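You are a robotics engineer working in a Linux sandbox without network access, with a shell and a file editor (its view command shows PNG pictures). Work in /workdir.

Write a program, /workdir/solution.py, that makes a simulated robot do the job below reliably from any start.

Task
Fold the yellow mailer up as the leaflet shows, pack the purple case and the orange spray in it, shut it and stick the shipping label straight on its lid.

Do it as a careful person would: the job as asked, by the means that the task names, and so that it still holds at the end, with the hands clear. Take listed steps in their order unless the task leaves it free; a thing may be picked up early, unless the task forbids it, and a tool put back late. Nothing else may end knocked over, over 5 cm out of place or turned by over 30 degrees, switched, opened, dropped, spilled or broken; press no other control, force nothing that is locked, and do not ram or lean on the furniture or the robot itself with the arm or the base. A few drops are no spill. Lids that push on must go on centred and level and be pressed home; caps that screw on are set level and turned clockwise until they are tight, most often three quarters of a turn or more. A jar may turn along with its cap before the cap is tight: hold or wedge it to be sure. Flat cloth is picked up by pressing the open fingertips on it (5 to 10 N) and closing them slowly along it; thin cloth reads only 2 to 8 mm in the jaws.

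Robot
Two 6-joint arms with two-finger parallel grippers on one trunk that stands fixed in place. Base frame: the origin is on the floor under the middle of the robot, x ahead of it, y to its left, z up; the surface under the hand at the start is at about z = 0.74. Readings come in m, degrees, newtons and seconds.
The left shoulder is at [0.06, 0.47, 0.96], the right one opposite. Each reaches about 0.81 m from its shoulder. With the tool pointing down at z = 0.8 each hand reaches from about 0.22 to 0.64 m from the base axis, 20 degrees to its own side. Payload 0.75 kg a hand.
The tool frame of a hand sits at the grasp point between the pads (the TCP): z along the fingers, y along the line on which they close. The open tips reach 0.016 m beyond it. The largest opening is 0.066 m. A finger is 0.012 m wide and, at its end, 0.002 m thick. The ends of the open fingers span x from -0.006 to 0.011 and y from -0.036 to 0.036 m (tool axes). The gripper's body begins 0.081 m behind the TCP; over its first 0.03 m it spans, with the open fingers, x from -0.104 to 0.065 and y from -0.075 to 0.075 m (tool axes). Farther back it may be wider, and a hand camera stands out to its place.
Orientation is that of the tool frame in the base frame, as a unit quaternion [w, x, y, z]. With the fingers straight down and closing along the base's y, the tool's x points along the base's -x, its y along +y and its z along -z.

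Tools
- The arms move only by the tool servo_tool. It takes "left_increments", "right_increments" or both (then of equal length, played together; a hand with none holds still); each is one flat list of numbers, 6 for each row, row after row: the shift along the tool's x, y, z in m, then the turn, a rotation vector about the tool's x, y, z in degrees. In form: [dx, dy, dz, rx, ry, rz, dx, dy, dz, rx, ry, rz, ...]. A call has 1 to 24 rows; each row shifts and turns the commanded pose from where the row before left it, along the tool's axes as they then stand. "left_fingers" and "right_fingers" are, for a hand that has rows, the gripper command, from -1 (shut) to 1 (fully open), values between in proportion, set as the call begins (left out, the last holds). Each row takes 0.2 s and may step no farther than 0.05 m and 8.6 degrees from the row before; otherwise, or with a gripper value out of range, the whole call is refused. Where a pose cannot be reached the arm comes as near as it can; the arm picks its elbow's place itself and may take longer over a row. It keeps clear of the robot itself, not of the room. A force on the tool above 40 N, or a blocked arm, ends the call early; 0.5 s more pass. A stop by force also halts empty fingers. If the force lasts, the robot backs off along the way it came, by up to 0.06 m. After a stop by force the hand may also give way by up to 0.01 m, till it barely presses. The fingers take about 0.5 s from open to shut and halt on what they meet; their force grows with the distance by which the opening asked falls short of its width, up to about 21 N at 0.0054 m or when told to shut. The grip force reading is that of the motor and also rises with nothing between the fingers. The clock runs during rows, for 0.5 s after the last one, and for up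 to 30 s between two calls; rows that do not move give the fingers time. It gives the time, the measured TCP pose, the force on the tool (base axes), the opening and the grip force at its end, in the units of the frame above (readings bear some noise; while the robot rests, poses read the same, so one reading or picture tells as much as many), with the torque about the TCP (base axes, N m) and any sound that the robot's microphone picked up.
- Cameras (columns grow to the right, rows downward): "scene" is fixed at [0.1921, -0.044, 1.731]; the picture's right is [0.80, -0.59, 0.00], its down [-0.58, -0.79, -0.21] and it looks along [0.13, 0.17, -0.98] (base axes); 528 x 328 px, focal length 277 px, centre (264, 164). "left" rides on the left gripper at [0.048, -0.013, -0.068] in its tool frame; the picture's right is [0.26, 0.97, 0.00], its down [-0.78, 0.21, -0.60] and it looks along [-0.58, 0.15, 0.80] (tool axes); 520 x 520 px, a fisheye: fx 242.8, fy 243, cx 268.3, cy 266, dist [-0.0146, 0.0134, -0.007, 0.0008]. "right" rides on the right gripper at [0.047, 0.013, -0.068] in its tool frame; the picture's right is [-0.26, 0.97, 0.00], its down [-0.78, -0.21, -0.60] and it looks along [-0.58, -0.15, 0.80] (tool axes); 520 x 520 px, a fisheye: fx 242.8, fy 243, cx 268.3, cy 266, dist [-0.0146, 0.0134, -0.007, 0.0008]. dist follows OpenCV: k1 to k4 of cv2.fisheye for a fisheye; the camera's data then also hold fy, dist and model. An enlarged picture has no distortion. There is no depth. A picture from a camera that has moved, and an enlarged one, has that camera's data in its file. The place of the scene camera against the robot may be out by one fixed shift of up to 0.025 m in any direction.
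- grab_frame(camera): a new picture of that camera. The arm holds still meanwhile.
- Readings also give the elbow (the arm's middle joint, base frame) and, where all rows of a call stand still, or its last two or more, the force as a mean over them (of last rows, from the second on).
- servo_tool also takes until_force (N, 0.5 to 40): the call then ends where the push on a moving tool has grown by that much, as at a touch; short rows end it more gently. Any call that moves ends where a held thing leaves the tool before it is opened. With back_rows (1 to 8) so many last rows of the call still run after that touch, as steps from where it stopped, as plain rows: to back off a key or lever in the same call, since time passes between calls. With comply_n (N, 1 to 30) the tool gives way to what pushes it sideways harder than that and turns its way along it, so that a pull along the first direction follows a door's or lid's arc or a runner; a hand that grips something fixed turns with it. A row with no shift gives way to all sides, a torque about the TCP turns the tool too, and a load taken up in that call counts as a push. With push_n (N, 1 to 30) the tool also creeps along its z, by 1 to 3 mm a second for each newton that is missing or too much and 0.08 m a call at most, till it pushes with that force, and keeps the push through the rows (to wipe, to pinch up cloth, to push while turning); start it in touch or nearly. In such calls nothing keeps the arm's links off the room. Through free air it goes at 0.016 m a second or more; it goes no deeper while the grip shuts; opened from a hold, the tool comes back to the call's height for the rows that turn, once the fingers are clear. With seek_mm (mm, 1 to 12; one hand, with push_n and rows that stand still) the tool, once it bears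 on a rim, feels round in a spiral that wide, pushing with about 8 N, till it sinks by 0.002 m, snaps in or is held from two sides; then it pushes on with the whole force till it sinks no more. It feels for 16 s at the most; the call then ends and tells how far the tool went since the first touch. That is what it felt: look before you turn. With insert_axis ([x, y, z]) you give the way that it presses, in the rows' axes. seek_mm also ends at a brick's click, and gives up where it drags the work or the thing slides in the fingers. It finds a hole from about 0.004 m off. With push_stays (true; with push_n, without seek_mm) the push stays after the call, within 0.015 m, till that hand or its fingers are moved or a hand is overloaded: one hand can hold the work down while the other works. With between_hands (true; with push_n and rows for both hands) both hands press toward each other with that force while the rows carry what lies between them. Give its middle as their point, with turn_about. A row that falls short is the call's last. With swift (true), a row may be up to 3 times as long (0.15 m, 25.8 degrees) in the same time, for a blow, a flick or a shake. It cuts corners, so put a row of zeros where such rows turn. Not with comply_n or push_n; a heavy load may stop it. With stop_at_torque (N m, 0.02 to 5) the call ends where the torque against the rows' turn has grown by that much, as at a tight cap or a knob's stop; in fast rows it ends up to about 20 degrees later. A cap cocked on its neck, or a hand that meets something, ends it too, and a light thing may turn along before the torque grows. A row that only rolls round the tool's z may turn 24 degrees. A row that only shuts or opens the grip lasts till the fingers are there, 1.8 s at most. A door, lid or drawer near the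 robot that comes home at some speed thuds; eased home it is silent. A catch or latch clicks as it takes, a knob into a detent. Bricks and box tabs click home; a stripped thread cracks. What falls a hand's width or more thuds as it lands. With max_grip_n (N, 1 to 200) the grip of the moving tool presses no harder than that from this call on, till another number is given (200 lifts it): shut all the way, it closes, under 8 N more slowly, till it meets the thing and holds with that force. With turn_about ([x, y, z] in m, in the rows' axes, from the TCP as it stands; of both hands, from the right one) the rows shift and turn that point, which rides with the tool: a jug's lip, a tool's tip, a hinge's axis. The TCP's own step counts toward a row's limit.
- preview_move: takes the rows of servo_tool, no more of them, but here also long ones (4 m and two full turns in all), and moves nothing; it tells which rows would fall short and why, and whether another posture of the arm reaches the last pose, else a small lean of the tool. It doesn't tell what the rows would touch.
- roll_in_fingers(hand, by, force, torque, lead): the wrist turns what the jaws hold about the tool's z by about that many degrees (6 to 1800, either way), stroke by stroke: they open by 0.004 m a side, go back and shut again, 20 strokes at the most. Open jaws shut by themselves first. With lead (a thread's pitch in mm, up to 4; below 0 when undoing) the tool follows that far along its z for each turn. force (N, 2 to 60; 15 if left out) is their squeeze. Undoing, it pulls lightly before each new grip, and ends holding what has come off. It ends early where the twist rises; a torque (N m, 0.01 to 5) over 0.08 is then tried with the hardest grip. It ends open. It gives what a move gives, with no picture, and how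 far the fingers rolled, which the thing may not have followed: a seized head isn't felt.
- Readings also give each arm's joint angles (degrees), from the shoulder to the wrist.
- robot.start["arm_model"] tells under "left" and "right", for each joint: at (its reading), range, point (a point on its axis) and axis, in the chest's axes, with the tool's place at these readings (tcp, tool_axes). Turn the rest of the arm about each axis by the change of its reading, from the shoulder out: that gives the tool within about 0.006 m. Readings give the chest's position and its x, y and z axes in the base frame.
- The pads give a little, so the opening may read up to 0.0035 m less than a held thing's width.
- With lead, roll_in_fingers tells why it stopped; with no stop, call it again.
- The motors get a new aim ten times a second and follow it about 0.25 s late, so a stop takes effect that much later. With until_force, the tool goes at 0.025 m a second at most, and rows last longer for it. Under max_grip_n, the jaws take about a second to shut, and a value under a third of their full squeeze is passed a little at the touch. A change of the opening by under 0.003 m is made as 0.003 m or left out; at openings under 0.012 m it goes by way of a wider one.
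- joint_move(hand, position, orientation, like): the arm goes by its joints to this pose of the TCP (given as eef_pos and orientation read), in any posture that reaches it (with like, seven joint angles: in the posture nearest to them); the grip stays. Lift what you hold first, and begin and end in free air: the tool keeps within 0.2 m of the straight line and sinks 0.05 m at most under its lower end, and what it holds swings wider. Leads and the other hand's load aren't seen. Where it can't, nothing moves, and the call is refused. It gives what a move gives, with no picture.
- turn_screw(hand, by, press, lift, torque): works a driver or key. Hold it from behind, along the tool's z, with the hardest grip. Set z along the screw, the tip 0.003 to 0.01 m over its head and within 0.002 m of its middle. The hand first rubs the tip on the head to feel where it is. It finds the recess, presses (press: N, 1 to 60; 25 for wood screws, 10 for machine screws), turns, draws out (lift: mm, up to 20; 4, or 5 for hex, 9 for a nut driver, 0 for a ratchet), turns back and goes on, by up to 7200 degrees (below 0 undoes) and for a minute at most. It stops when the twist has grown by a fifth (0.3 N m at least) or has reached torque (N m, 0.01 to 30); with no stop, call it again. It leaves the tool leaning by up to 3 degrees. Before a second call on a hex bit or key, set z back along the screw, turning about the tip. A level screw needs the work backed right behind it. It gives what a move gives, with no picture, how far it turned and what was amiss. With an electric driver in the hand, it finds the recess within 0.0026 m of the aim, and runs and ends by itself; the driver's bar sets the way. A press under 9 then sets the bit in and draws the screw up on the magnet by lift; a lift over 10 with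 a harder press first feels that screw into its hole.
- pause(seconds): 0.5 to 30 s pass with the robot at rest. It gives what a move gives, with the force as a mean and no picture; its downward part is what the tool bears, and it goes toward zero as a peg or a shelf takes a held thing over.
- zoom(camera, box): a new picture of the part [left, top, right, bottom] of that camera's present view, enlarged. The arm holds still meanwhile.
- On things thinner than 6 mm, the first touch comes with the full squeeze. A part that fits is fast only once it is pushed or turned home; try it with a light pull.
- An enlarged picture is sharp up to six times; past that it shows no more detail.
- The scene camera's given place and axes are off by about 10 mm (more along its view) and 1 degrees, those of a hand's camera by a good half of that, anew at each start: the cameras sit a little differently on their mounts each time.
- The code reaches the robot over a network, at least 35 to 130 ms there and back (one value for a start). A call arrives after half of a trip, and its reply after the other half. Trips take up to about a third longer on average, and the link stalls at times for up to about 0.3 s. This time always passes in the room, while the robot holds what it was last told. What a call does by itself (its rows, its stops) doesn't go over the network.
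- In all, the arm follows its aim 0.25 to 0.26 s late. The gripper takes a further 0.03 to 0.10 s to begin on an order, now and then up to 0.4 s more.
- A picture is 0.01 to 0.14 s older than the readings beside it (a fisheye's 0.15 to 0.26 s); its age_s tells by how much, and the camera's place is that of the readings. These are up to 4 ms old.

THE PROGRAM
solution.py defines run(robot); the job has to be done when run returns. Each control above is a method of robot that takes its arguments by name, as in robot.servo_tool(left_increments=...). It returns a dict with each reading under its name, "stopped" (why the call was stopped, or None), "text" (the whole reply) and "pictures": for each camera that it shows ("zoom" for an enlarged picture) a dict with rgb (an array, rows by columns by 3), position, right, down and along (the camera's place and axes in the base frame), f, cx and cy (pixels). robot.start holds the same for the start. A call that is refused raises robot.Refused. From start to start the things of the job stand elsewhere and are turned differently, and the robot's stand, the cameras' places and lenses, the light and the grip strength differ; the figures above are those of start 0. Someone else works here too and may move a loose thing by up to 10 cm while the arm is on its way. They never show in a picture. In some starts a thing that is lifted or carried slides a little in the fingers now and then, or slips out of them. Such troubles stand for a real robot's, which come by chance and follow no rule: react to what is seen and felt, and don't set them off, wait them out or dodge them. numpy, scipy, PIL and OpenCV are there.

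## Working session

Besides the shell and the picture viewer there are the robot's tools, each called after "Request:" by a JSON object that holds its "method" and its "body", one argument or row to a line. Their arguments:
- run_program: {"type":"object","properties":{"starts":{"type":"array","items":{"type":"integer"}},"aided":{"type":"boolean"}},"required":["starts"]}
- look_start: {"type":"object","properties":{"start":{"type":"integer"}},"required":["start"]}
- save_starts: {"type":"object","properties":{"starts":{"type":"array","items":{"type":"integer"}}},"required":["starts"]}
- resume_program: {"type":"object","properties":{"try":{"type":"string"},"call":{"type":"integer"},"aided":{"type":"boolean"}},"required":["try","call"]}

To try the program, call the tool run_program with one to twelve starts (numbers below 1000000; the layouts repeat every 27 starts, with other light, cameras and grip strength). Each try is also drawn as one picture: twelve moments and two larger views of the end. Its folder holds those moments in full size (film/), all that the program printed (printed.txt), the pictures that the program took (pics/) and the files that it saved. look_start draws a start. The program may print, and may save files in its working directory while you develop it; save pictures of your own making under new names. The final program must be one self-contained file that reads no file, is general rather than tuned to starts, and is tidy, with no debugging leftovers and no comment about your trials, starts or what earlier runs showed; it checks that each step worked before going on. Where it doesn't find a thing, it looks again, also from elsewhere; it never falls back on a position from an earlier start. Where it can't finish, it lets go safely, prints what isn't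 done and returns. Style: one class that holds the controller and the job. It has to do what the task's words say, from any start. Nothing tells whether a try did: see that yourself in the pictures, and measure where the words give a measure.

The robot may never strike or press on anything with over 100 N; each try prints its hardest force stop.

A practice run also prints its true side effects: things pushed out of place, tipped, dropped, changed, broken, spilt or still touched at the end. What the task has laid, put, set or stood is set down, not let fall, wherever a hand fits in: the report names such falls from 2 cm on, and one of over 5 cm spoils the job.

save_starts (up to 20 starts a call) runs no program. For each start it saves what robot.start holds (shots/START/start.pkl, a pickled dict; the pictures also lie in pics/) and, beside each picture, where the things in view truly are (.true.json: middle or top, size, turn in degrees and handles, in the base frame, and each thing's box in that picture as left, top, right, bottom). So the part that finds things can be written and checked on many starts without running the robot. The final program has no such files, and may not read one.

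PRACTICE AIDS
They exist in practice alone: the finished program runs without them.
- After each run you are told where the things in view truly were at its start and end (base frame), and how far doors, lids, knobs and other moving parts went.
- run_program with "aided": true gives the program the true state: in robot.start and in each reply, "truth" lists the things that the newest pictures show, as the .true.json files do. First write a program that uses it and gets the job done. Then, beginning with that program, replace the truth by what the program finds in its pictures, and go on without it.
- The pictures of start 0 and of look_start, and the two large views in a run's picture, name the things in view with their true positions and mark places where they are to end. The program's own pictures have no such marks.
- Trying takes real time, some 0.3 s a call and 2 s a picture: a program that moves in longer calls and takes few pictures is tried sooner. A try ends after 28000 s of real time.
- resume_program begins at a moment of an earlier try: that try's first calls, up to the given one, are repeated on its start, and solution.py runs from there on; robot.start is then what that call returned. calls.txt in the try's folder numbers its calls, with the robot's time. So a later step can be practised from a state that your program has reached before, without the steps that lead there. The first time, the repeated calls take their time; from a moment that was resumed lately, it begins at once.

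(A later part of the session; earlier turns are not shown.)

```bash
cd /workdir && cat src/1_head.py src/2_arm.py
```

```text
"""Fold the yellow mailer, pack the purple case and the orange spray, shut it and label it.

Lengths are in millimetres and angles in degrees. The mailer's frame has its origin on the mat
under the middle of the mailer's floor, x toward the lid and y to the left. A pose is the point
between the fingertips together with the tool's axes.
"""
import re
from contextlib import suppress
from itertools import groupby, product

import cv2
import numpy as np
from scipy.ndimage import map_coordinates
from scipy.spatial import cKDTree
from scipy.spatial.transform import Rotation

LEFT, RIGHT, SCENE = 1, -1, 0
HANDS = (LEFT, RIGHT)
NAME = {LEFT: "left", RIGHT: "right", SCENE: "scene"}

MAT = 748.0          # height of the packing mat
FEEDER = 823.0       # height of the label on its feeder
SQUARE = 86.0        # the least fold at which a wing passes inside its side wall
PEEL_TURN = 2.0      # by how much peeling turns the label in the fingers
FORK = 46.0          # the opening at which one fingertip bears on the lid and one on the tuck flap
TIP = 17.0           # from the TCP to the fingertips
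WRIST = 199.7        # from the wrist to the TCP
PINCH = np.array([-30, -8, 0])   # where the label is pinched, from its middle
LOWEST = np.array([-173, -102, 28, -173, 6, -170])
HIGHEST = np.array([173, 68, 154, 173, 124, 170])
LEVEL = np.array([[0, 0, 1], [0, 1, 0], [-1, 0, 0.0]])

# A joint trails its command by: friction, friction that grows with the load, an offset, sag under
# the load and a drifting rest. First guesses for each joint, and how far they may be out.
TRAIL = np.array([[.18, 0, 0, 0, 0], [1.05, .08, -1.12, -.16, 0], [.49, .03, -.31, -.03, 0],
                  [.19, .16, 0, -.47, 0], [.26, 0, 0, -.3, 0], [.28, 0, 0, 0, 0]])
TRAIL_SPREAD = np.array([[.05, 0, .03, 0, .1], [.15, .03, .15, .04, .1], [.1, .06, .12, .1, .1],
                         [.08, .1, .08, .2, .1], [.08, .1, .08, .2, .1], [.1, 0, .08, 0, .1]])
TRAIL_NOISE = np.array([.13, .15, .18, .4, .2, .4])

# Varied poses from which each hand looks at the mat: x, y, height, heading, dip and roll.
SURVEY = {LEFT: [(290, 270, 190, -120, 30, -100), (430, 280, 140, -140, 30, -70), (420, 140, 170, 90, 70, -70),
                 (270, 210, 200, -30, 50, 30), (280, 150, 130, -10, 50, 20), (440, 130, 130, 80, 80, -30),
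                 (460, 350, 200, -90, 30, 80), (450, 240, 150, -50, 30, 100)],
          RIGHT: [(320, 10, 200, -10, 80, 0), (280, 10, 210, 10, 50, -90), (350, -20, 190, 150, 80, -60),
                  (450, -100, 170, 130, 30, 0), (330, -20, 210, 150, 40, 90), (540, -20, 140, 60, 40, -90),
                  (320, -10, 130, 70, 30, 10), (310, -130, 210, 90, 30, 80)]}


def sin(angle):
    return np.sin(np.radians(angle))


def cos(angle):
    return np.cos(np.radians(angle))


def bearing(y, x):
    return np.degrees(np.arctan2(y, x))


def wrap(angle, period=360):
    return (angle + period / 2) % period - period / 2


def rx(angle):
    c, s = cos(angle), sin(angle)
    return np.array([[1, 0, 0], [0, c, -s], [0, s, c]])


def ry(angle):
    c, s = cos(angle), sin(angle)
    return np.array([[c, 0, s], [0, 1, 0], [-s, 0, c]])


def rz(angle):
    c, s = cos(angle), sin(angle)
    return np.array([[c, -s, 0], [s, c, 0], [0, 0, 1]])


def turn(vector):
    return Rotation.from_rotvec(np.radians(vector)).as_matrix()


def turn_of(matrix):
    return np.degrees(Rotation.from_matrix(matrix).as_rotvec())


def aim(heading, dip, roll=0):
    """Tool axes with the fingers toward a heading and dipped; unrolled, the jaws are level."""
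    return rz(heading) @ ry(dip) @ rx(roll) @ LEVEL


def upright(heading, to_x=0, to_y=0):
    """Tool axes with the fingers down, leaning by some degrees toward x and y."""
    return turn([to_y, -to_x, 0]) @ aim(heading, 90)


def along(fingers, jaws):
    """Tool axes from the direction of the fingers and the line on which they close."""
    z = np.asarray(fingers, float) / np.linalg.norm(fingers)
    x = np.cross(jaws, z)
    x /= np.linalg.norm(x)
    return np.c_[x, np.cross(z, x), z]


def cut_blank():
    """Panels of the blank: parent, a point on the crease, the crease's axis and the outline."""
    def mirrored(half):
        return np.array(half + [(x, -y) for x, y in half[::-1]], float)

    front = [(-111.4, .1), (-112.8, 5.2), (-116.7, 9.2), (-122.1, 10.8), (-122.2, 85.3), (-59, 85.3)]
    tuck = [(237, 72.7), (271.9, 72.7), (280.3, 71), (287.5, 66.2), (292.2, 59.1), (293.9, 50.7)]
    ear = np.array([(62.1, 85), (119.9, 85), (118.1, 115.2), (103.8, 140), (66, 140), (62.1, 135.6)])
    wing = np.array([(124.8, 77), (125.9, 85.9), (129.8, 94.6), (136.4, 103.7), (146.7, 113.7),
                     (160.9, 124), (173, 131.1), (211.3, 131.2), (230.6, 77)])
    outer = mirrored([(88, 60.7), (152.3, 60.7)])[:, ::-1]
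    top = mirrored([(151, 56.4), (158, 56.2)])[:, ::-1]
    inner = mirrored([(158, 56.2), (219.3, 53.4), (219.3, 43.5), (222.2, 40.5), (222.2, 21.5),
                      (219.3, 18.5)])[:, ::-1]
    panels = {"floor": (None, (0, 0, 0), (0, 0, 0), mirrored([(-59, 88), (59, 88)])),
              "front": ("floor", (-59, 0, 0), (0, 1, 0), mirrored(front)),
              "back": ("floor", (59, 0, 0), (0, -1, 0), mirrored([(59, 85.3), (122.9, 85.3)])),
              "lid": ("back", (122, 0, 0), (0, -1, 0), mirrored([(122, 77.8), (237.7, 77.8)])),
              "tuck": ("lid", (237, 0, 0), (0, -1, 0), mirrored(tuck))}
    for side in HANDS:
        for name, parent, y, outline in (
                ("front ear", "front", 85, ear * [-1, 1]), ("back ear", "back", 85, ear),
                ("wing", "lid", 77, wing), ("outer", "floor", 88, outer),
                ("top", (side, "outer"), 151, top), ("inner", (side, "top"), 158, inner)):
            panels[side, name] = (parent, (0, side * y, 0), (side, 0, 0), outline * [1, side])
    return panels


def trace_edges(panels):
    """Points along both faces' edges: where, the edge's direction and the panel's number."""
    points, tangents, owners, strips = [], [], [], []
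    for number, (*_, outline) in enumerate(panels.values()):
        rims = []
        for a, b in zip(outline, np.roll(outline, -1, 0)):
            count = int(np.linalg.norm(b - a) / 3) + 1
            rim = len(points) + 2 * np.arange(count)
            for share in (np.arange(count) + .5) / count:
                points += [(*(a + (b - a) * share), face) for face in (1.5, -1.5)]
            tangents += [(*(b - a) / np.linalg.norm(b - a), 0)] * 2 * count
            owners += [number] * 2 * count
            strips.append(np.r_[rim, rim[::-1] + 1])
            rims.append(rim)
        strips += [np.concatenate(rims), np.concatenate(rims) + 1]
    return np.array(points), np.array(tangents), np.array(owners), strips


PANELS = cut_blank()
CREASES = list(PANELS)[1:]
POINTS, TANGENTS, OWNERS, STRIPS = trace_edges(PANELS)

# What is estimated from the pictures: the mailer's place (x, y, turn), the angle of each crease,
# each arm's errors (joint zeros, camera mount, base) and the scene camera's error.
PLACE = np.arange(3)
FOLD = {name: 3 + number for number, name in enumerate(CREASES)}
RIG = {LEFT: np.arange(19, 37), RIGHT: np.arange(37, 55), SCENE: np.arange(55, 61)}
ARM_SPREAD = [2] * 6 + [6] * 3 + [.7] * 3 + [4] * 3 + [.7] * 3
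SPREAD = np.array([100, 100, 5] + [.2] * len(CREASES) + ARM_SPREAD * 2 + [20] * 3 + [1.2] * 3)
COARSE, FINE = (24, 16, 16, 10, 10, 6, 4), (2.5, 1.5, 1, .8, .8)   # how far an edge may be off, pass by pass


class MailerJob:
    """The controller of both arms, what it sees, and the steps of the job."""

    def __init__(self, robot):
        self.robot = robot
        self.reading = dict(robot.start)
        self.clicks = 0
        self.overview = self.blank = self.mat_end = None
        self.locked = set()   # the side walls that have clicked home
        self.rest = {}        # for a hand that carries something: the pose in which to let go of it
        self.belief = np.zeros(len(SPREAD))
        self.doubt = np.diag(SPREAD ** 2.0)
        self.views = []
        self.command = {side: self.joints(side) for side in HANDS}
        self.anchored = dict.fromkeys(HANDS, False)
        self.goal = dict(self.command)
        self.jaws = {side: self.opening(side) for side in HANDS}
        self.busy = LEFT                          # the hand that moved last
        self.way = {side: [] for side in HANDS}   # openings and joints since a hand last set out through free air
        self.slack = {side: np.zeros(6) for side in HANDS}
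        self.trail = {side: TRAIL.copy() for side in HANDS}
        self.trail_doubt = {side: np.array([np.diag(s ** 2) for s in TRAIL_SPREAD]) for side in HANDS}

    # ------------------------------------------------------------------ kinematics

    @staticmethod
    def links(side, q):
        """Shoulder, elbow and wrist, the six joint axes and the tool's axes at these joints."""
        shoulder = np.array([60, side * 470, 960.0])
        upper = rz(q[0]) @ ry(q[1])
        fore = upper @ ry(q[2] - 90)
        rolled = fore @ rx(q[3])
        axes = rolled @ ry(q[4]) @ rx(q[5]) @ LEVEL
        elbow = shoulder + upper @ [60, 0, 300]
        hinges = np.array([[0, 0, 1], upper[:, 1], upper[:, 1], fore[:, 0], rolled[:, 1], axes[:, 2]])
        return shoulder, elbow, elbow + 300 * fore[:, 0], hinges, axes

    def forward(self, side, q):
        """TCP and tool axes as the robot reckons them."""
        _, _, wrist, _, axes = self.links(side, q)
        return wrist + WRIST * axes[:, 2], axes

    @staticmethod
    def inverse(side, tcp, axes):
        """Joints for a TCP as the robot reckons it, the wrist always bent the same way."""
        x, y, z = tcp - WRIST * axes[:, 2] - [60, side * 470, 960]
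        upper, crook = np.hypot(60, 300), bearing(60, 300)
        span = min(np.linalg.norm([x, y, z]), upper + 299.99)
        lift = np.degrees(np.arccos((upper ** 2 + span ** 2 - 300 ** 2) / (2 * upper * span)))
        bend = np.degrees(np.arccos((span ** 2 - upper ** 2 - 300 ** 2) / (2 * upper * 300)))
        waist, shoulder, elbow = bearing(y, x), bearing(np.hypot(x, y), z) - lift - crook, bend + crook
        m = (rz(waist) @ ry(shoulder + elbow - 90)).T @ axes @ LEVEL.T
        return np.array([waist, shoulder, elbow, bearing(m[1, 0], -m[2, 0]),
                         bearing(np.hypot(m[1, 0], m[2, 0]), m[0, 0]), bearing(m[0, 1], m[0, 2])])

    def joints(self, side):
        """The arm's present joints, taken from the finely resolved pose reading."""
        w, x, y, z = self.reading[NAME[side] + "_orientation"]
        tcp = 1000 * np.array(self.reading[NAME[side] + "_eef_pos"])
        return self.inverse(side, tcp, Rotation.from_quat([x, y, z, w]).as_matrix())

    def true_pose(self, side, q, errors=None):
        """Where the fingertips truly are at these joint readings."""
        errors = self.belief[RIG[side]] if errors is None else errors
        shoulder, _, wrist, _, axes = self.links(side, q + errors[:6])
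        base = turn(errors[15:])
        return shoulder + errors[12:15] + base @ (wrist + (WRIST + TIP) * axes[:, 2] - shoulder), base @ axes

    def joints_for(self, side, tip, axes, roll=0.0):
        """Joint readings for a true pose, the last one counted on from near `roll`.

        Where the arm would have to stretch, stoop or fold too far, the hand leans about its fingertips.
        """
        errors = self.belief[RIG[side]]
        shoulder, base = np.array([60, side * 470, 960]), turn(errors[15:])
        tip, axes = shoulder + base.T @ (tip - errors[12:15] - shoulder), base.T @ axes
        for _ in range(40):
            q = self.inverse(side, tip - TIP * axes[:, 2], axes) - errors[:6]
            if q[1] < HIGHEST[1] and LOWEST[2] < q[2] < HIGHEST[2]:
                break
            lean = np.cross(shoulder + [0, 0, 150] - tip, axes[:, 2])
            axes = turn((.5 if q[2] < HIGHEST[2] else -.5) * lean / np.linalg.norm(lean)) @ axes
        q[5] = roll + wrap(q[5] - roll)
        if (q < LOWEST)[:5].any() or (q > HIGHEST)[:5].any():
            raise RuntimeError(f"the {NAME[side]} arm cannot take that posture")
        return q

    def pose(self, side):
        return self.true_pose(side, self.joints(side))

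    def aimed(self, side):
        return self.true_pose(side, self.goal[side])

    def lag(self, side):
        """How far something keeps the fingertips from their goal."""
        return np.linalg.norm(self.pose(side)[0] - self.aimed(side)[0])

    def opening(self, side):
        return 1000 * self.reading[NAME[side] + "_opening"]

    def holds_card(self, side):
        return 1 < self.opening(side) < 6

    def holds_wall(self, side):
        return self.jaws[side] == 0 and 5 < self.opening(side) < 13

    # ------------------------------------------------------------------ soft joints

    def trail_terms(self, side, q):
        shoulder, elbow, wrist, hinges, axes = self.links(side, q)
        pivots = np.array([shoulder, shoulder, elbow, wrist, wrist, wrist])
        load = -np.array([0, 6.5, 3.6, 0, 0, 0])
        for mass, centre, carried in ((.8, shoulder + .68 * (elbow - shoulder), 2),
                                      (.73, elbow + .62 * (wrist - elbow), 3),
                                      (.95, wrist + axes @ [-13, 0, 105], 6)):
            torque = (hinges * np.cross(centre - pivots, [0, 0, -.00981 * mass])).sum(1)
            load[:carried] += torque[:carried]
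        slack = self.slack[side]
        bearing_load = np.where([0, 1, 1, 0, 0, 0], load, abs(load))
        return np.c_[slack, slack * bearing_load, np.ones(6), load, np.ones(6)]

    def lead(self, side, q):
        """How far the command must lead for the joints to come to rest at q."""
        return (self.trail_terms(side, q) * self.trail[side]).sum(1)

    def learn_trail(self, side, travelled):
        """Refine the lead from where the arm came to rest in free air."""
        q = self.joints(side)
        kept = np.exp(-travelled / 25)
        fade = np.array([1, 1, 1, 1, kept])
        for joint, terms in enumerate(self.trail_terms(side, q)):
            weights, doubt = self.trail[side][joint], self.trail_doubt[side][joint]
            weights *= fade
            doubt *= np.outer(fade, fade)
            doubt[4, 4] += (1 - kept ** 2) * .15 ** 2 + .03 ** 2
            if abs(self.slack[side][joint]) == 1:
                gain = doubt @ terms / (terms @ doubt @ terms + TRAIL_NOISE[joint] ** 2)
                weights += gain * np.clip(self.command[side][joint] - q[joint] - terms @ weights, -.8, .8)
                doubt -= np.outer(gain, terms @ doubt)

    # ------------------------------------------------------------------ motion

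    def call(self, control, **arguments):
        try:
            reply = getattr(self.robot, control)(**arguments)
        except self.robot.Refused as refusal:
            raise RuntimeError(f"{control} was refused: {refusal}") from refusal
        self.reading.update(reply)
        self.clicks += sum(line.count("click") for line in reply["text"].splitlines() if "heard" in line)
        return reply

    def wait(self, seconds):
        self.call("pause", seconds=seconds)

    def anchor(self, side, presumed):
        """Command an arm to stay where it is, so that its commanded pose is known exactly.

        Close to other things the robot refuses that; a presumed command then serves until the next free move.
        """
        q, self.slack[side] = self.joints(side), np.zeros(6)
        self.command[side], self.anchored[side] = presumed, False
        tcp, axes = self.forward(side, q + self.lead(side, q))
        with suppress(RuntimeError):
            self.call("joint_move", hand=NAME[side], position=(tcp / 1000).tolist(),
                      orientation=np.roll(Rotation.from_matrix(axes).as_quat(), 1).tolist(),
                      like=list(self.reading[NAME[side] + "_joint angles"]))
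            self.command[side], self.anchored[side] = q + self.lead(side, q), True

    def row(self, side, start, end):
        (p, a), (r, b) = self.forward(side, start), self.forward(side, end)
        return np.r_[a.T @ (r - p) / 1000, turn_of(a.T @ b)]

    def batch(self, queue):
        """As many joint commands as go into one call: its increments, and the command that each row serves."""
        rows, origin, last = {side: [] for side in queue[0]}, [], self.command
        for number, commands in enumerate(queue):
            whole = np.array([self.row(side, last[side], q) for side, q in commands.items()])
            parts = 1 + int((np.linalg.norm(whole.reshape(-1, 2, 3), axis=2) / [.046, 8.2]).max())
            if len(origin) + parts > 24:
                break
            for side, q in commands.items():
                stations = np.linspace(last[side], q, parts + 1)
                rows[side] += [self.row(side, a, b) for a, b in zip(stations, stations[1:])]
            origin, last = origin + [number] * parts, commands
        return {NAME[side] + "_increments": np.round(part, 8).ravel().tolist() for side, part in rows.items()}, origin

    def send(self, queue, openings):
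        """Play joint commands as servo rows, going on where only the grip's watch ends a call."""
        self.jaws.update(openings)
        fingers = {NAME[side] + "_fingers": width / 33 - 1 for side, width in openings.items()}
        restarts = 0
        while queue:
            trailing = {side: self.joints(side) - self.command[side] for side in HANDS}
            increments, origin = self.batch(queue)
            reply = self.call("servo_tool", **increments, **fingers)
            stop, row = reply["stopped"], re.search(r"row (\d+)", reply["stopped"] or "")
            done = origin[min(int(row[1]), len(origin)) - 1] if row else origin[-1] + 1
            self.command.update(queue[done - 1] if done else {})
            queue = queue[done:]
            if stop or "out of reach" in reply["text"]:
                queue = [{**self.command, **commands} for commands in queue]
                for side in HANDS:
                    self.anchor(side, self.command[side] + trailing[side])
                restarts += 1
                if not stop or "left the tool" not in stop or restarts > 3:
                    raise RuntimeError(stop or "a pose was out of reach")

    def play(self, tracks, opening=None, free=False):
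        """Run the arms along joint tracks, each command leading by what the joint trails.

        A move that ends in free air is eased out, so that no joint swings past its goal and sticks there.
        """
        start, queue = dict(self.goal), []
        openings = {} if opening is None else dict.fromkeys(tracks, opening)
        for side, track in tracks.items():
            way = [(openings.get(side, self.jaws[side]), q) for q in [start[side]] + track]
            self.way[side], self.busy = way if free else self.way[side] + way, side
            if free:
                before = ([start[side]] + track)[-2]
                track[-1:] = [before + (track[-1] - before) * share for share in (.55, .85, 1)]
        for number in range(max(map(len, tracks.values()))):
            queue.append({})
            for side, track in tracks.items():
                before = np.clip(self.goal[side], LOWEST, HIGHEST)
                self.goal[side] = track[min(number, len(track) - 1)]
                q = np.clip(self.goal[side], LOWEST, HIGHEST)
                self.slack[side] = np.clip(self.slack[side] + (q - before) / .15, -1, 1)
                queue[-1][side] = q + self.lead(side, q)
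        self.send(queue, openings)
        for side in tracks if free else ():
            if self.anchored[side]:
                self.learn_trail(side, abs(self.goal[side] - start[side]).max())
            else:
                self.anchor(side, self.command[side])

    def line(self, side, poses, step, swivel=6):
        """Joint track along straight lines through the poses."""
        (tip, axes), track = self.aimed(side), [self.goal[side]]
        for end, end_axes in poses:
            swing = turn_of(axes.T @ end_axes)
            count = int(max(np.linalg.norm(end - tip) / step, np.linalg.norm(swing) / swivel) - 1e-6) + 1
            for share in np.arange(1, count + 1) / count:
                track.append(self.joints_for(side, tip + (end - tip) * share, axes @ turn(swing * share), track[-1][5]))
            tip, axes = end, end_axes
        if abs(np.diff(track, axis=0)).max() > 45:
            raise RuntimeError(f"the {NAME[side]} wrist cannot follow that line")
        return track[1:]

    def move(self, side, *poses, opening=None, step=25, swivel=6, free=False):
        """Straight moves of one hand; `free` says that it ends without load."""
        self.play({side: self.line(side, poses, step, swivel)}, opening, free)

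    def move_both(self, left, right, step=25, swivel=6, free=False):
        self.play({side: self.line(side, poses, step, swivel) for side, poses in zip(HANDS, (left, right))}, free=free)

    def travel(self, side, pose, opening=None, roll=0.0):
        """A move by the joints through free air, for changes of posture."""
        start, end = np.clip(self.goal[side], LOWEST, HIGHEST), self.joints_for(side, *pose, roll)
        way = np.linspace(start, np.clip(end, LOWEST, HIGHEST), 11)
        rows = np.array([self.row(side, a, b) for a, b in zip(way, way[1:])])
        count = 1 + int(max(10 * np.linalg.norm(rows[:, :3], axis=1).max() / .03,
                            10 * np.linalg.norm(rows[:, 3:], axis=1).max() / 7.5, abs(end - start).max() / 10))
        self.play({side: list(np.linspace(start, end, count + 1)[1:])}, opening, free=True)
        self.way[side] = []

    def grip(self, side, opening):
        self.send([{side: self.command[side]}], {side: opening})

    def retrace(self, side):
        """Take a hand back along the way it came, with the jaws as they were."""
        gaps = [abs(np.clip(q, LOWEST, HIGHEST) - self.joints(side)).max() for _, q in self.way[side]]
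        for opening, stretch in groupby(self.way[side][np.argmin(gaps or [0])::-1], key=lambda entry: entry[0]):
            self.grip(side, opening)
            self.play({side: [q for _, q in stretch]})

    def back_off(self, side, distance, rise=0):
        """Withdraw along the fingers, then upward."""
        tip, axes = self.aimed(side)
        tip = tip - distance * axes[:, 2]
        self.move(side, (tip, axes), (tip + [0, 0, rise], axes), free=True)
        self.way[side] = []
```

```bash
cd /workdir && cat src/3_see.py
```

```text
    # ------------------------------------------------------------------ the mailer's model

    @property
    def place(self):
        return self.belief[PLACE]

    def fold(self, crease):
        return self.belief[FOLD[crease]]

    def at(self, point, axes, pad=0.0, edge=3.5):
        """The pose that brings a spot of the fingertips to a point of the mailer's frame.

        The spot lies `pad` along the jaws' line and `edge` across it.
        """
        x, y, yaw = self.place
        axes = rz(yaw) @ axes
        return [x, y, MAT] + rz(yaw) @ np.asarray(point, float) - axes @ [edge, pad, 0], axes

    def in_mailer(self, point):
        x, y, yaw = self.place
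        return (np.asarray(point) - [x, y, MAT]) @ rz(yaw)

    @staticmethod
    def panel_frames(belief):
        """Rotation and shift that carry each panel from the flat blank to where it is."""
        frames = {"floor": (rz(belief[2]), np.array([*belief[:2], MAT + 1.5]))}
        for name in CREASES:
            parent, pivot, axis, _ = PANELS[name]
            (axes, shift), bend = frames[parent], turn(np.multiply(axis, belief[FOLD[name]]))
            frames[name] = (axes @ bend, shift + axes @ (pivot - bend @ pivot))
        return frames

    def on(self, panel, x, y, folds):
        """A point of the flat blank in the mailer's frame, were these creases so folded."""
        belief = self.belief.copy()
        belief[[FOLD[name] for name in folds]] = list(folds.values())
        axes, shift = self.panel_frames(belief)[panel]
        return self.in_mailer(axes @ [x, y, 0] + shift)

    def edge_points(self, belief):
        axes, shifts = (np.array(part)[OWNERS] for part in zip(*self.panel_frames(belief).values()))
        return np.einsum("nij,nj->ni", axes, POINTS) + shifts, np.einsum("nij,nj->ni", axes, TANGENTS)

    # ------------------------------------------------------------------ pictures

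    def make_view(self, camera, picture):
        """A picture with its colour masks and the points where yellow card meets the green mat."""
        u, _, v = np.linalg.svd(np.c_[picture["right"], picture["down"], picture["along"]])
        view = dict(picture, camera=camera, told=(1000 * np.array(picture["position"]), u @ v))
        if camera != SCENE:
            view["joints"] = self.joints(camera)
        rgb = cv2.GaussianBlur(picture["rgb"].astype(np.float32), (0, 0), .8)
        hue, saturation, value = view["hsv"] = cv2.split(cv2.cvtColor(rgb, cv2.COLOR_RGB2HSV))
        view["yellow"] = (hue > 30) & (hue < 62) & (saturation > .45) & (value > 40)
        view["green"] = (hue > 95) & (hue < 185) & (saturation > .2) & (value > 22) & (value < 190)
        warmth = rgb[..., 0] - rgb[..., 2]
        slope = np.dstack([cv2.Sobel(warmth, cv2.CV_32F, 1 - k, k) / 8 for k in (0, 1)])
        steep = np.linalg.norm(slope, axis=2)
        rows, columns = np.nonzero(steep > 6)
        spots, peak = np.c_[columns, rows].astype(float), steep[rows, columns]
        inward = slope[rows, columns] / peak[:, None]
        before, after = self.sample(steep, spots - inward, 1), self.sample(steep, spots + inward, 1)
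        keep = ((peak >= before) & (peak > after) & self.sample(view["yellow"], spots + 3 * inward)
                & self.sample(view["green"], spots - 3.5 * inward))
        offset = (before - after)[keep] / (before - 2 * peak + after)[keep] / 2
        view["spots"], view["inward"] = spots[keep] + inward[keep] * offset[:, None], inward[keep]
        return view

    @staticmethod
    def sample(image, pixels, order=0):
        return map_coordinates(image, [pixels[..., 1], pixels[..., 0]], order=order)

    def photograph(self, camera, points=None):
        """A new view; the scene camera enlarges the part around the points, or around the mailer."""
        if camera != SCENE:
            return self.make_view(camera, self.call("grab_frame", camera=NAME[camera])["pictures"][NAME[camera]])
        points = self.edge_points(self.belief)[0] if points is None else points
        pixels = self.project(self.overview, self.camera_pose(self.overview), points)
        size = self.overview["rgb"].shape[1::-1]
        low = np.clip(pixels.min(0) - 14, 0, np.subtract(size, 50))
        high = np.clip(pixels.max(0) + 14, low + 50, size)
        box = [int(edge) for edge in (*low, *high)]
        return self.make_view(SCENE, self.call("zoom", camera="scene", box=box)["pictures"]["zoom"])

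    def camera_pose(self, view, belief=None):
        """Where the camera of a view truly was."""
        errors = (self.belief if belief is None else belief)[RIG[view["camera"]]]
        position, axes = view["told"]
        if view["camera"] == SCENE:
            return position + errors[:3], turn(errors[3:]) @ axes
        tcp, told = self.forward(view["camera"], view["joints"])
        tip, tool = self.true_pose(view["camera"], view["joints"], errors)
        mount = told.T @ (position - tcp) - [0, 0, TIP] + errors[6:9]
        return tip + tool @ mount, tool @ turn(errors[9:12]) @ told.T @ axes

    @staticmethod
    def project(view, pose, points):
        x, y, z = np.moveaxis((points - pose[0]) @ pose[1], -1, 0)
        if "dist" in view:
            radius = np.hypot(x, y) + 1e-9
            angle = np.arctan2(radius, z)
            scale = angle * np.polyval([*view["dist"][::-1], 1], np.minimum(angle, 1.5) ** 2) / radius
        else:
            scale = 1 / np.maximum(z, 1)
        return np.stack([view["cx"] + view["f"] * scale * x, view["cy"] + view.get("fy", view["f"]) * scale * y], -1)

    def plan_view(self, view, centre, height, reach, slope=(0, 0)):
        """A millimetre grid around a centre, rows along x and columns along y, and its pixels."""
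        x, y = np.mgrid[-reach:reach + 1, -reach:reach + 1]
        grid = np.dstack([centre[0] + x, centre[1] + y, height + slope[0] * x + slope[1] * y])
        return grid, self.project(view, self.camera_pose(view), grid)

    # ------------------------------------------------------------------ following the mailer

    def silhouette(self, view, pose, points, tangents):
        """Which edge points bound the mailer in a view, their pixels and the inward direction."""
        pixels = self.project(view, pose, points)
        height, width = view["yellow"].shape
        mask = np.zeros((2 * height, 2 * width), np.uint8)
        corners = np.clip(16 * pixels, -3e4, 3e4).round().astype(np.int32)
        for strip in STRIPS:
            cv2.fillPoly(mask, [corners[strip]], 1, shift=3)
        normal = (self.project(view, pose, points + tangents) - pixels) @ [[0, 1], [-1, 0]]
        normal /= np.linalg.norm(normal, axis=1, keepdims=True) + 1e-9
        ahead, behind = (self.sample(mask, 2 * pixels + k * normal).astype(int) for k in (2.2, -2.2))
        framed = ((pixels > 3) & (pixels < (width - 4, height - 4))).all(1)
        chosen = np.nonzero(framed & (ahead != behind))[0]
        return chosen, pixels[chosen], (normal * (ahead - behind)[:, None])[chosen]

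    def twists(self, view, belief, frames):
        """How each estimated value moves each panel against the camera: shift and turn a unit."""
        twists = np.zeros((len(PANELS), 6, len(belief)))
        degree = np.radians(1)
        twists[:, 0, 0] = twists[:, 1, 1] = 1
        twists[:, :, 2] = degree * np.array([belief[1], -belief[0], 0, 0, 0, 1])
        for number, name in enumerate(PANELS):
            while name != "floor":
                parent, pivot, axis, _ = PANELS[name]
                axes, shift = frames[parent]
                spin = degree * axes @ axis
                twists[number, :, FOLD[name]] = np.r_[np.cross(axes @ pivot + shift, spin), spin]
                name = parent
        position, axes = self.camera_pose(view, belief)
        for index in RIG[view["camera"]]:
            moved, turned = self.camera_pose(view, belief + .01 * (np.arange(len(belief)) == index))
            spin = 100 * degree * turn_of(turned @ axes.T)
            twists[:, :, index] = -np.r_[100 * (moved - position) + np.cross(position, spin), spin]
        return twists

    def evidence(self, view, belief, tolerance):
        """Normal equations that draw the model's outline onto the outline in one view."""
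        pose = self.camera_pose(view, belief)
        points, tangents = self.edge_points(belief)
        chosen, pixels, inward = self.silhouette(view, pose, points, tangents)
        if min(len(chosen), len(view["spots"])) < 30:
            return 0, 0
        gap, match = cKDTree(np.c_[pixels, 25 * inward]).query(np.c_[view["spots"], 25 * view["inward"]])
        points, pixels, inward, owners = points[chosen[match]], pixels[match], inward[match], OWNERS[chosen[match]]
        miss = ((view["spots"] - pixels) * inward).sum(1)
        scale = view["f"] / np.linalg.norm(points - pose[0], axis=1)
        allowed = np.maximum(tolerance * scale, 1)
        weight = (gap < 3 * allowed + 3 * scale + 8) / (1 + (miss / allowed) ** 2) ** 2 / (4 * allowed ** 2 + scale ** 2)
        pull = np.stack([((self.project(view, pose, points + unit) - pixels) * inward).sum(1) for unit in np.eye(3)], 1)
        twists = self.twists(view, belief, self.panel_frames(belief))
        slopes = np.einsum("ni,nij->nj", np.c_[pull, np.cross(points, pull)], twists[owners])
        # Each picture has a small error of its own: the camera's shift and turn, and an edge bias.
        own = np.c_[.4 * pull, np.radians(.03 if view["camera"] == SCENE else .1) * np.cross(points - pose[0], pull),
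                    np.full(len(pull), .5)]
        table = np.c_[slopes, miss]
        shared = table.T @ (own * weight[:, None])
        normal = (table.T @ (table * weight[:, None])
                  - shared @ np.linalg.solve(own.T @ (own * weight[:, None]) + np.eye(7), shared.T))
        return normal[:-1, :-1], normal[:-1, -1]

    def agreement(self, belief):
        """Share of the outline, where nothing hides it, with card inside and mat outside."""
        points, tangents = self.edge_points(belief)
        right = seen = 0
        for view in self.views:
            pose = self.camera_pose(view, belief)
            chosen, pixels, inward = self.silhouette(view, pose, points, tangents)
            reach = inward * (2 + 2 * view["f"] / np.linalg.norm(points[chosen] - pose[0], axis=1))[:, None]
            (card_in, card_out), (mat_in, mat_out) = (
                [self.sample(view[colour], pixels + k * reach) for k in (1, -1)] for colour in ("yellow", "green"))
            right += (card_in & mat_out).sum()
            seen += (card_in & mat_out | mat_in | card_out).sum()
        return right / (seen + 30)

    def refine(self, start, guess, doubt, tolerances=COARSE + FINE):
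        """Fit a doubtful guess to the views from a starting point; gives the estimate, its doubt and its worth."""
        belief, prior = start, np.linalg.inv(doubt)
        for tolerance in tolerances:
            normal, pull = prior, prior @ (guess - belief)
            for view in self.views:
                more, further = self.evidence(view, belief, tolerance)
                normal, pull = normal + more, pull + further
            belief = belief + np.linalg.solve(normal, pull)
        return belief, np.linalg.inv(normal), self.agreement(belief)

    def search(self, reach):
        """The estimate moved to the place at which the mailer covers the most yellow."""
        points = self.edge_points(self.belief)[0]
        middles = np.array([points[OWNERS == number].mean(0) for number in range(len(PANELS))])
        probes = self.in_mailer(np.r_[points[::23], (points + middles[OWNERS])[::41] / 2])
        steps = np.arange(-reach, reach + 1, 10)
        shifts = np.array([(x, y, 0) for x in steps for y in steps]) + [*self.place[:2], MAT]
        maps = [cv2.GaussianBlur(view["yellow"] - 1.0 * view["green"], (0, 0), 2) for view in self.views]
        best, found = -np.inf, self.belief.copy()
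        for yaw in self.place[2] + np.arange(-32, 33, 8):
            spread = shifts[:, None] + probes @ rz(yaw).T
            score = sum(self.sample(image, self.project(view, self.camera_pose(view), spread)).sum(1)
                        for view, image in zip(self.views, maps))
            if score.max() > best:
                best, found[PLACE] = score.max(), (*shifts[score.argmax(), :2], yaw)
        return found

    def update(self, loose, still=False):
        """Take the views into the estimate; gives whether they bear it out.

        `loose` names the creases that were worked on and may be far from where they are believed, each
        with other angles worth trying, such as the one it had before.
        """
        def better(fit, start, guess, margin):
            other = self.refine(start, guess, doubt)
            return other if other[2] > fit[2] + margin else fit

        spread = np.zeros(len(SPREAD))
        if not still:
            spread[PLACE], spread[list(FOLD.values())] = (15, 15, 4), 1
            spread[[FOLD[name] for name in loose]] = 12
        doubt = self.doubt + np.diag(spread ** 2)
        fit = self.refine(self.belief, self.belief, doubt)
        if fit[2] < .8:
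            doubt[PLACE, PLACE] += np.square([0, 0, 0] if still else [80, 80, 20])
            fit = better(fit, self.search(140), self.belief, .01)
        for name, others in loose.items():
            nearby = [self.fold(name) + change for change in (-30, 30) if fit[2] < .8]
            for angle in [angle for angle in others if abs(angle - self.fold(name)) > 25] + nearby:
                start = fit[0].copy()
                start[FOLD[name]] = angle
                fit = better(fit, start, start, .035)
        if fit[2] > .6:
            self.belief, self.doubt, _ = fit
        return fit[2] > .6

    def look(self, expected=None, others=()):
        """Find the mailer anew, given the angles at which the creases last worked on should stand."""
        expected = expected or {}
        loose = {name: (self.fold(name), *others) for name in expected}
        self.belief[[FOLD[name] for name in expected]] = list(expected.values())
        for _ in range(2):
            self.views = [self.photograph(camera) for camera in (SCENE, *HANDS)]
            if self.update(loose):
                return
        raise RuntimeError("the mailer does not look as it should")
```

```bash
cd /workdir && sed -n 1,290p src/4_fold.py
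```

```text
    # ------------------------------------------------------------------ getting ready

    def park(self, side):
        """Raise a hand to its own side of the mailer, from where its camera watches it."""
        self.travel(side, self.at((0, side * 200, 190), aim(-side * 85, 65)))

    def calibrate(self):
        """Learn the errors of arms and cameras from pictures of the flat blank."""
        self.overview = self.make_view(SCENE, self.robot.start["pictures"]["scene"])
        self.belief, self.doubt = np.zeros(len(SPREAD)), np.diag(SPREAD ** 2.0)
        self.belief[PLACE] = 320, 110, 0
        guess, doubt, taken = self.belief.copy(), self.doubt, []
        for side in (RIGHT, LEFT):
            self.anchor(side, self.command[side])
            for x, y, z, heading, dip, roll in SURVEY[side]:
                self.travel(side, (np.array([x, y, MAT + z]), aim(heading, dip, roll)))
                self.wait(.5)
                self.views = [self.photograph(side)]
                if self.update({}, still=True):
                    taken += self.views
            if sum(view["camera"] == side for view in taken) < 5:
                raise RuntimeError(f"the {NAME[side]} hand's camera did not find the blank")
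        for side in HANDS:
            self.park(side)
        self.views = taken
        self.belief, self.doubt, _ = self.refine(self.belief, guess, doubt, FINE)
        self.mat_end, self.blank = self.find_mat_end(taken), self.place[:2]
        self.views = [self.photograph(SCENE)]
        self.update({}, still=True)

    def find_mat_end(self, views):
        """The x at which the mat ends behind the blank."""
        ends = []
        for view in views:
            grid, pixels = self.plan_view(view, self.place[:2] + [300, 0], MAT, 200)
            green, bright = self.sample(view["green"], pixels), self.sample(view["hsv"][2], pixels) > 110
            end = green[:-8] & green[3:-5] & ~green[4:-4] & (bright & ~green & ~self.sample(view["yellow"], pixels))[8:]
            ends += list(grid[4:-4, :, 0][end])
        if len(ends) < 100:
            raise RuntimeError("the far edge of the mat was not seen")
        return np.median(ends) - .5

    # ------------------------------------------------------------------ front and back walls

    def slide_out(self):
        """Push the blank by its wings until the tuck flap overhangs the mat."""
        axes = {LEFT: aim(-60, 75), RIGHT: aim(70, 52)}
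        goal = self.mat_end - 271

        def tips(x, z, y=122):
            return [[self.at((x, side * y, z), axes[side], edge=9)] for side in HANDS]

        for _ in range(4):
            if self.place[0] > goal - 5:
                return
            for side, (pose,) in zip(HANDS, tips(138, 60)):
                self.travel(side, pose, opening=0)
            self.move_both(*tips(138, 8), step=10, free=True)
            self.move_both(*tips(138, -4), step=4)
            self.belief[PLACE] = goal, self.place[1], 0
            self.move_both(*tips(155, -4), step=6)
            self.move_both(*tips(149, 40, 124), step=10)
            self.look()
        raise RuntimeError("the blank did not slide to the mat's edge")

    def under_tuck(self, angle, radius, crease, roll, dip=0, heading=-90, y=52, pad=33):
        """Left fingertip under the tuck flap while all behind a crease is raised by an angle."""
        return self.at((crease + radius * cos(angle), y, 1.5 + radius * sin(angle)),
                       ry(-roll) @ aim(heading, dip, -90), pad)

    def scoop_tuck(self, crease, low, high):
        """Get the lower left finger under the overhanging tuck flap and raise it about a crease."""
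        at, scoop, x = self.at, aim(-52, 42, -90), max(280, self.mat_end + 15 - self.place[0])
        self.travel(LEFT, at((x, 100, 50), scoop, 33), opening=66)
        self.move(LEFT, at((x, 90, 8), scoop, 33), step=15, free=True)
        self.move(LEFT, at((x, 85, -5), scoop, 33), at((x, 59, -5), scoop, 33), step=5)
        self.move(LEFT, at((x, 58, 8), scoop, 33), self.under_tuck(low, 279 - crease, crease, low, 36, -60, 56),
                  self.under_tuck(high, 267 - crease, crease, high, 22, -72), step=8)

    def hold_down(self, x, axes):
        """Press the shut right fingers on the flat blank."""
        self.move(RIGHT, self.at((x, -55, 75), axes), self.at((x, -55, 20), axes), free=True)
        self.move(RIGHT, self.at((x, -55, -7), axes), step=4)

    def draw_out(self, holder):
        """Draw the blank by its tuck flap away from the trunk, and hold its front wall down."""
        self.hold_down(15, holder)
        self.scoop_tuck(59, 12, 24)
        for opening in (66, 44, 22, 0):
            self.move(LEFT, self.under_tuck(24, 208, 59, 24, 14, -80, 54, opening / 2), opening=opening)
        self.grip(LEFT, 0)
        if not self.holds_card(LEFT):
            raise RuntimeError("the tuck flap is not in the fingers")
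        self.back_off(RIGHT, 0, 80)
        self.belief[:2] += np.array([1, .25]) * (345 - self.place[0])
        self.move(LEFT, self.under_tuck(15, 326, -59, 20, 14, -80, 54, 0), step=6)
        self.hold_down(-98, holder)
        for opening in (22, 44, 66):
            self.move(LEFT, self.under_tuck(15, 326, -59, 20, 14, -80, 54, opening / 2), opening=opening)

    def crease_front(self):
        """Hold the front wall down and raise the rest, so that the wall springs up afterwards."""
        at, holder = self.at, upright(155, -3, 17)

        def raised(angle):
            return self.under_tuck(angle, 322, -59, angle + 5, max(0, 40 - angle), max(-90, -50 - angle))

        self.move(RIGHT, at((100, -122, 110), aim(70, 60)))
        self.travel(RIGHT, at((0, -70, 110), holder), opening=0)
        if self.place[0] < 325:
            self.draw_out(holder)
        else:
            self.hold_down(-98, holder)
            self.scoop_tuck(-59, 8, 20)
        self.move(LEFT, *map(raised, np.linspace(30, 80, 8)))
        self.wait(6)
        self.move(LEFT, *map(raised, (70, 60, 50, 40)))
        self.move(RIGHT, at((-100, -55, 40), holder), at((-100, -70, 110), holder))
        self.move(LEFT, raised(30), raised(20), self.under_tuck(13, 322, -59, 18, 30, -70, 56))

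    def crease_back(self):
        """Hold the floor down and raise the lid, so that the back wall stays half up."""
        at, holder = self.at, upright(155, 5, 17)
        self.hold_down(-38, holder)
        self.look({"front": 38, "back": 15, "lid": 8})
        self.move(LEFT, *[self.under_tuck(b, 205, 59, min(b, 85), max(0, 45 - b)) for b in np.linspace(27, 108, 10)])
        self.move(LEFT, *[self.under_tuck(b, 205, 59, b) for b in (85, 70, 55)], self.under_tuck(45, 205, 59, 45, pad=0))
        self.move_both([self.under_tuck(45, 205, 59, 45, y=100, pad=0), self.under_tuck(62, 235, 59, 45, y=125, pad=0),
                        self.under_tuck(68, 235, 59, 45, y=170, pad=0)], [at((-38, -60, 70), holder)])
        self.look({"front": 38, "back": 43, "lid": 0})

    def crease_walls(self):
        """Give the front and back walls a first crease, so that a finger gets behind them."""
        if self.fold("back") < 25:
            self.slide_out()
            self.crease_front()
            self.crease_back()
        if self.fold("front") < 12 or self.fold("back") < 30:
            raise RuntimeError("the front and back walls did not take their creases")

    def square_up(self):
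        """Push the back wall's foot with two fingertips: straight, and clear of the trunk.

        The tips stay low on the floor, which keeps the lid's weight from rocking the blank back.
        """
        at, axes = self.at, upright(180, 5)
        self.travel(RIGHT, at((-27, -135, 70), aim(82, 47)), opening=50)
        self.travel(LEFT, at((0, 150, 170), axes), opening=66)
        for _ in range(3):
            self.move(LEFT, at((10, 0, 100), axes), at((25, 0, 30), axes))
            self.move(LEFT, at((38, 0, 9), axes, edge=9), step=8, free=True)
            self.move(LEFT, at((46, 0, 2), axes, edge=9), step=4)
            self.belief[PLACE] = max(385, self.place[0] + 4), self.place[1], 0
            self.move(LEFT, at((60, 0, 2), axes, edge=9), step=6)
            self.move(LEFT, at((50, 0, 12), axes, edge=9), at((10, 0, 11), axes), step=10)
            self.move(LEFT, at((10, 0, 60), axes), at((10, 60, 150), axes))
            self.look({"front": self.fold("front"), "back": self.fold("back")})
            if self.place[0] > 372 and abs(self.place[2]) < 8:
                return
        raise RuntimeError("the blank is not clear of the trunk")

    def hold_flap(self, x, y, opening):
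        """Press two right fingertips on the right flap, and see where that has left the blank."""
        holder = aim(83, 47)
        self.move(RIGHT, self.at((x, y, 25), holder), opening=opening, free=True)
        self.move(RIGHT, self.at((x, y, 7), holder), self.at((x - 4, y - 8, -12), holder), step=6)
        self.look()

    def bear_on(self, path, angle, limit):
        """Press the left hand on along a wall's path, short of a force stop, till the crease has set."""
        until = self.reading["clock"] + 22
        while self.reading["clock"] < until:
            if angle < limit and np.linalg.norm(self.reading["left_ft_force"]) < 32:
                angle += 2
                self.move(LEFT, path(angle))
            else:
                self.wait(4)

    def raise_front(self):
        """Fold the front wall far past upright with a finger pad, and hold it there till it has set."""
        at, high = self.at, upright(77, 15)

        def pad(angle, gap=0):
            if angle < 110:
                under = np.interp(angle, [20, 75], [28, 12])
                x, z = -63 - 63.2 * cos(angle) - gap + under * sin(20), 1.5 + 63.2 * sin(angle) - under * cos(20)
            else:
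                x, z = -59 - 53 * cos(angle) - 2.5 * sin(angle), 1.5 + 53 * sin(angle) - 2.5 * cos(angle)
            return at((x, -30, z), upright(77, 20), 33)

        self.travel(LEFT, at((-110, 40, 130), high, 33), opening=66, roll=-160)
        self.hold_flap(27, -122, 40)
        for limit in (168, 176, 184):
            first = self.fold("front")
            self.move(LEFT, at((-128, -35, 75), high, 33), pad(first - 8, 3), step=10, free=True)
            self.move(LEFT, *map(pad, np.linspace(first - 6, 150, 21)), step=10)
            self.bear_on(pad, 150, limit)
            self.move(LEFT, *map(pad, (150, 140, 125, 110, 95, 85, 78)), at((-95, -35, 110), high, 33))
            self.look({"front": 96, "back": self.fold("back"), (LEFT, "front ear"): -33, (RIGHT, "front ear"): -33})
            if self.fold("front") > 92:
                break
        self.back_off(RIGHT, 0, 40)
        if self.fold("front") < 86:
            raise RuntimeError("the front wall does not stay up")

    def raise_back(self):
        """Fold the back wall over by the lid, then by the wall itself, stopping short of the front wall."""
        at = self.at

        def push(angle, gap=0, y=None):
            radius, heading, dip, offset, across = (np.interp(angle, [40, 65, 85, 110, 125, 140], values) for values in (
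                [192, 188, 170, 130, 100, 54], [-88, -108, -122, -122, -118, -108], [14, 4, 8, 28, 44, 66],
                [15, 8, 5, 4.5, 4.5, 4.5], [56, 52, 46, 35, 25, 15]))
            return behind(angle, radius, offset + gap, y or across, aim(heading, dip, np.interp(angle, [65, 105], [-50, -90])))

        def release(angle):
            heading, dip, y, radius = (np.interp(angle, [90, 120, 145], values) for values in (
                [-128, -120, -108], [22, 40, 66], [56, 35, 15], [80, 70, 54]))
            return behind(angle, radius, 4.5, y, aim(heading, dip, -90))

        def behind(angle, radius, offset, y, axes):
            return at((59 + radius * cos(angle) + offset * sin(angle), y, 1.5 + radius * sin(angle) - offset * cos(angle)), axes)

        self.travel(LEFT, at((0, 150, 190), upright(-90)), opening=0)
        self.hold_flap(-27, -133, 50)
        for limit in (154, 160, 164):
            first = self.fold("back") - 3
            self.travel(LEFT, push(first, -70, 150))
            self.move(LEFT, push(first, -40, 102), push(first, 6, 100), push(first, 6), step=12, free=True)
            self.move(LEFT, *map(push, np.linspace(first, 144, 23)))
            self.bear_on(push, 144, limit)
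            self.move(LEFT, *map(release, np.linspace(150, 95, 7)), release(76), at((115, 110, 120), aim(-120, 25, -70)),
                      at((105, 170, 170), aim(-100, 20, -40)))
            self.look({"front": self.fold("front"), "back": 86, "lid": 0, (LEFT, "back ear"): -10, (RIGHT, "back ear"): -10})
            if self.fold("back") > 81:
                return
        raise RuntimeError("the back wall does not stay up")

    def right_ear(self, wall, angle, above=0):
        """Right fingers from the side on a wall's ear, that wall standing at an angle."""
        sign = 1 if wall == "back" else -1
        spot = self.on((RIGHT, wall + " ear"), sign * (94 + above), -113, {wall: angle, (RIGHT, wall + " ear"): 0})
        return self.at(spot, ry(sign * (90 - angle)) @ aim(88, 42))

    def hold_wall(self, wall, angle=93):
        """Pinch a wall's right ear and bring the wall upright by it."""
        first = self.fold(wall)
        self.move(RIGHT, self.at((0, -160, 115), aim(85, 45)), self.right_ear(wall, first, 45), opening=60)
        self.move(RIGHT, self.right_ear(wall, first), step=12, free=True)
        self.grip(RIGHT, 0)
        if not self.holds_card(RIGHT):
            raise RuntimeError(f"the {wall} wall's ear is not in the fingers")
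        self.move(RIGHT, *[self.right_ear(wall, a, -2) for a in np.linspace(first, angle, 4)])
        self.belief[[FOLD[wall], FOLD[RIGHT, wall + " ear"]]] = angle, 0

    def leave_wall(self):
        self.grip(RIGHT, 30)
        self.back_off(RIGHT, 20, 40)
        self.move(RIGHT, self.at((0, -160, 115), aim(85, 45)), free=True)

    def lean_lid(self):
        """Bend the lid back by its tuck flap, out of the way of all that follows."""
        def pinch(lid, y=50):
            folds = {"back": 93, "lid": lid, "tuck": 0}
            return self.at(self.on("tuck", 264, y, folds), ry(-93 - lid) @ aim(-90, 0, -90))

        self.back_off(RIGHT, 0, 50)
        for limit in (-58, -68, -78):
            self.hold_wall("back")
            first = self.fold("lid")
            self.travel(LEFT, pinch(first, 150), opening=60)
            self.move(LEFT, pinch(first), free=True)
            self.grip(LEFT, 0)
            self.move(LEFT, *map(pinch, np.linspace(first, limit, 9)))
            self.wait(4)
            self.move(LEFT, *map(pinch, np.linspace(limit, -28, 5)))
            self.grip(LEFT, 44)
            self.move(LEFT, pinch(-28, 150))
            self.travel(LEFT, self.at((40, 200, 130), aim(-95, 45)))
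            self.leave_wall()
            self.look({"back": 84, "lid": -27, "tuck": 0, (RIGHT, "back ear"): -8})
            if self.fold("lid") < -20:
                return
        raise RuntimeError("the lid does not lean back")

    # ------------------------------------------------------------------ ears

    def turn_ear(self, wall):
        """Pinch a left ear from above and turn it far round its crease; its wall is still loose."""
        ear = LEFT, wall + " ear"
```

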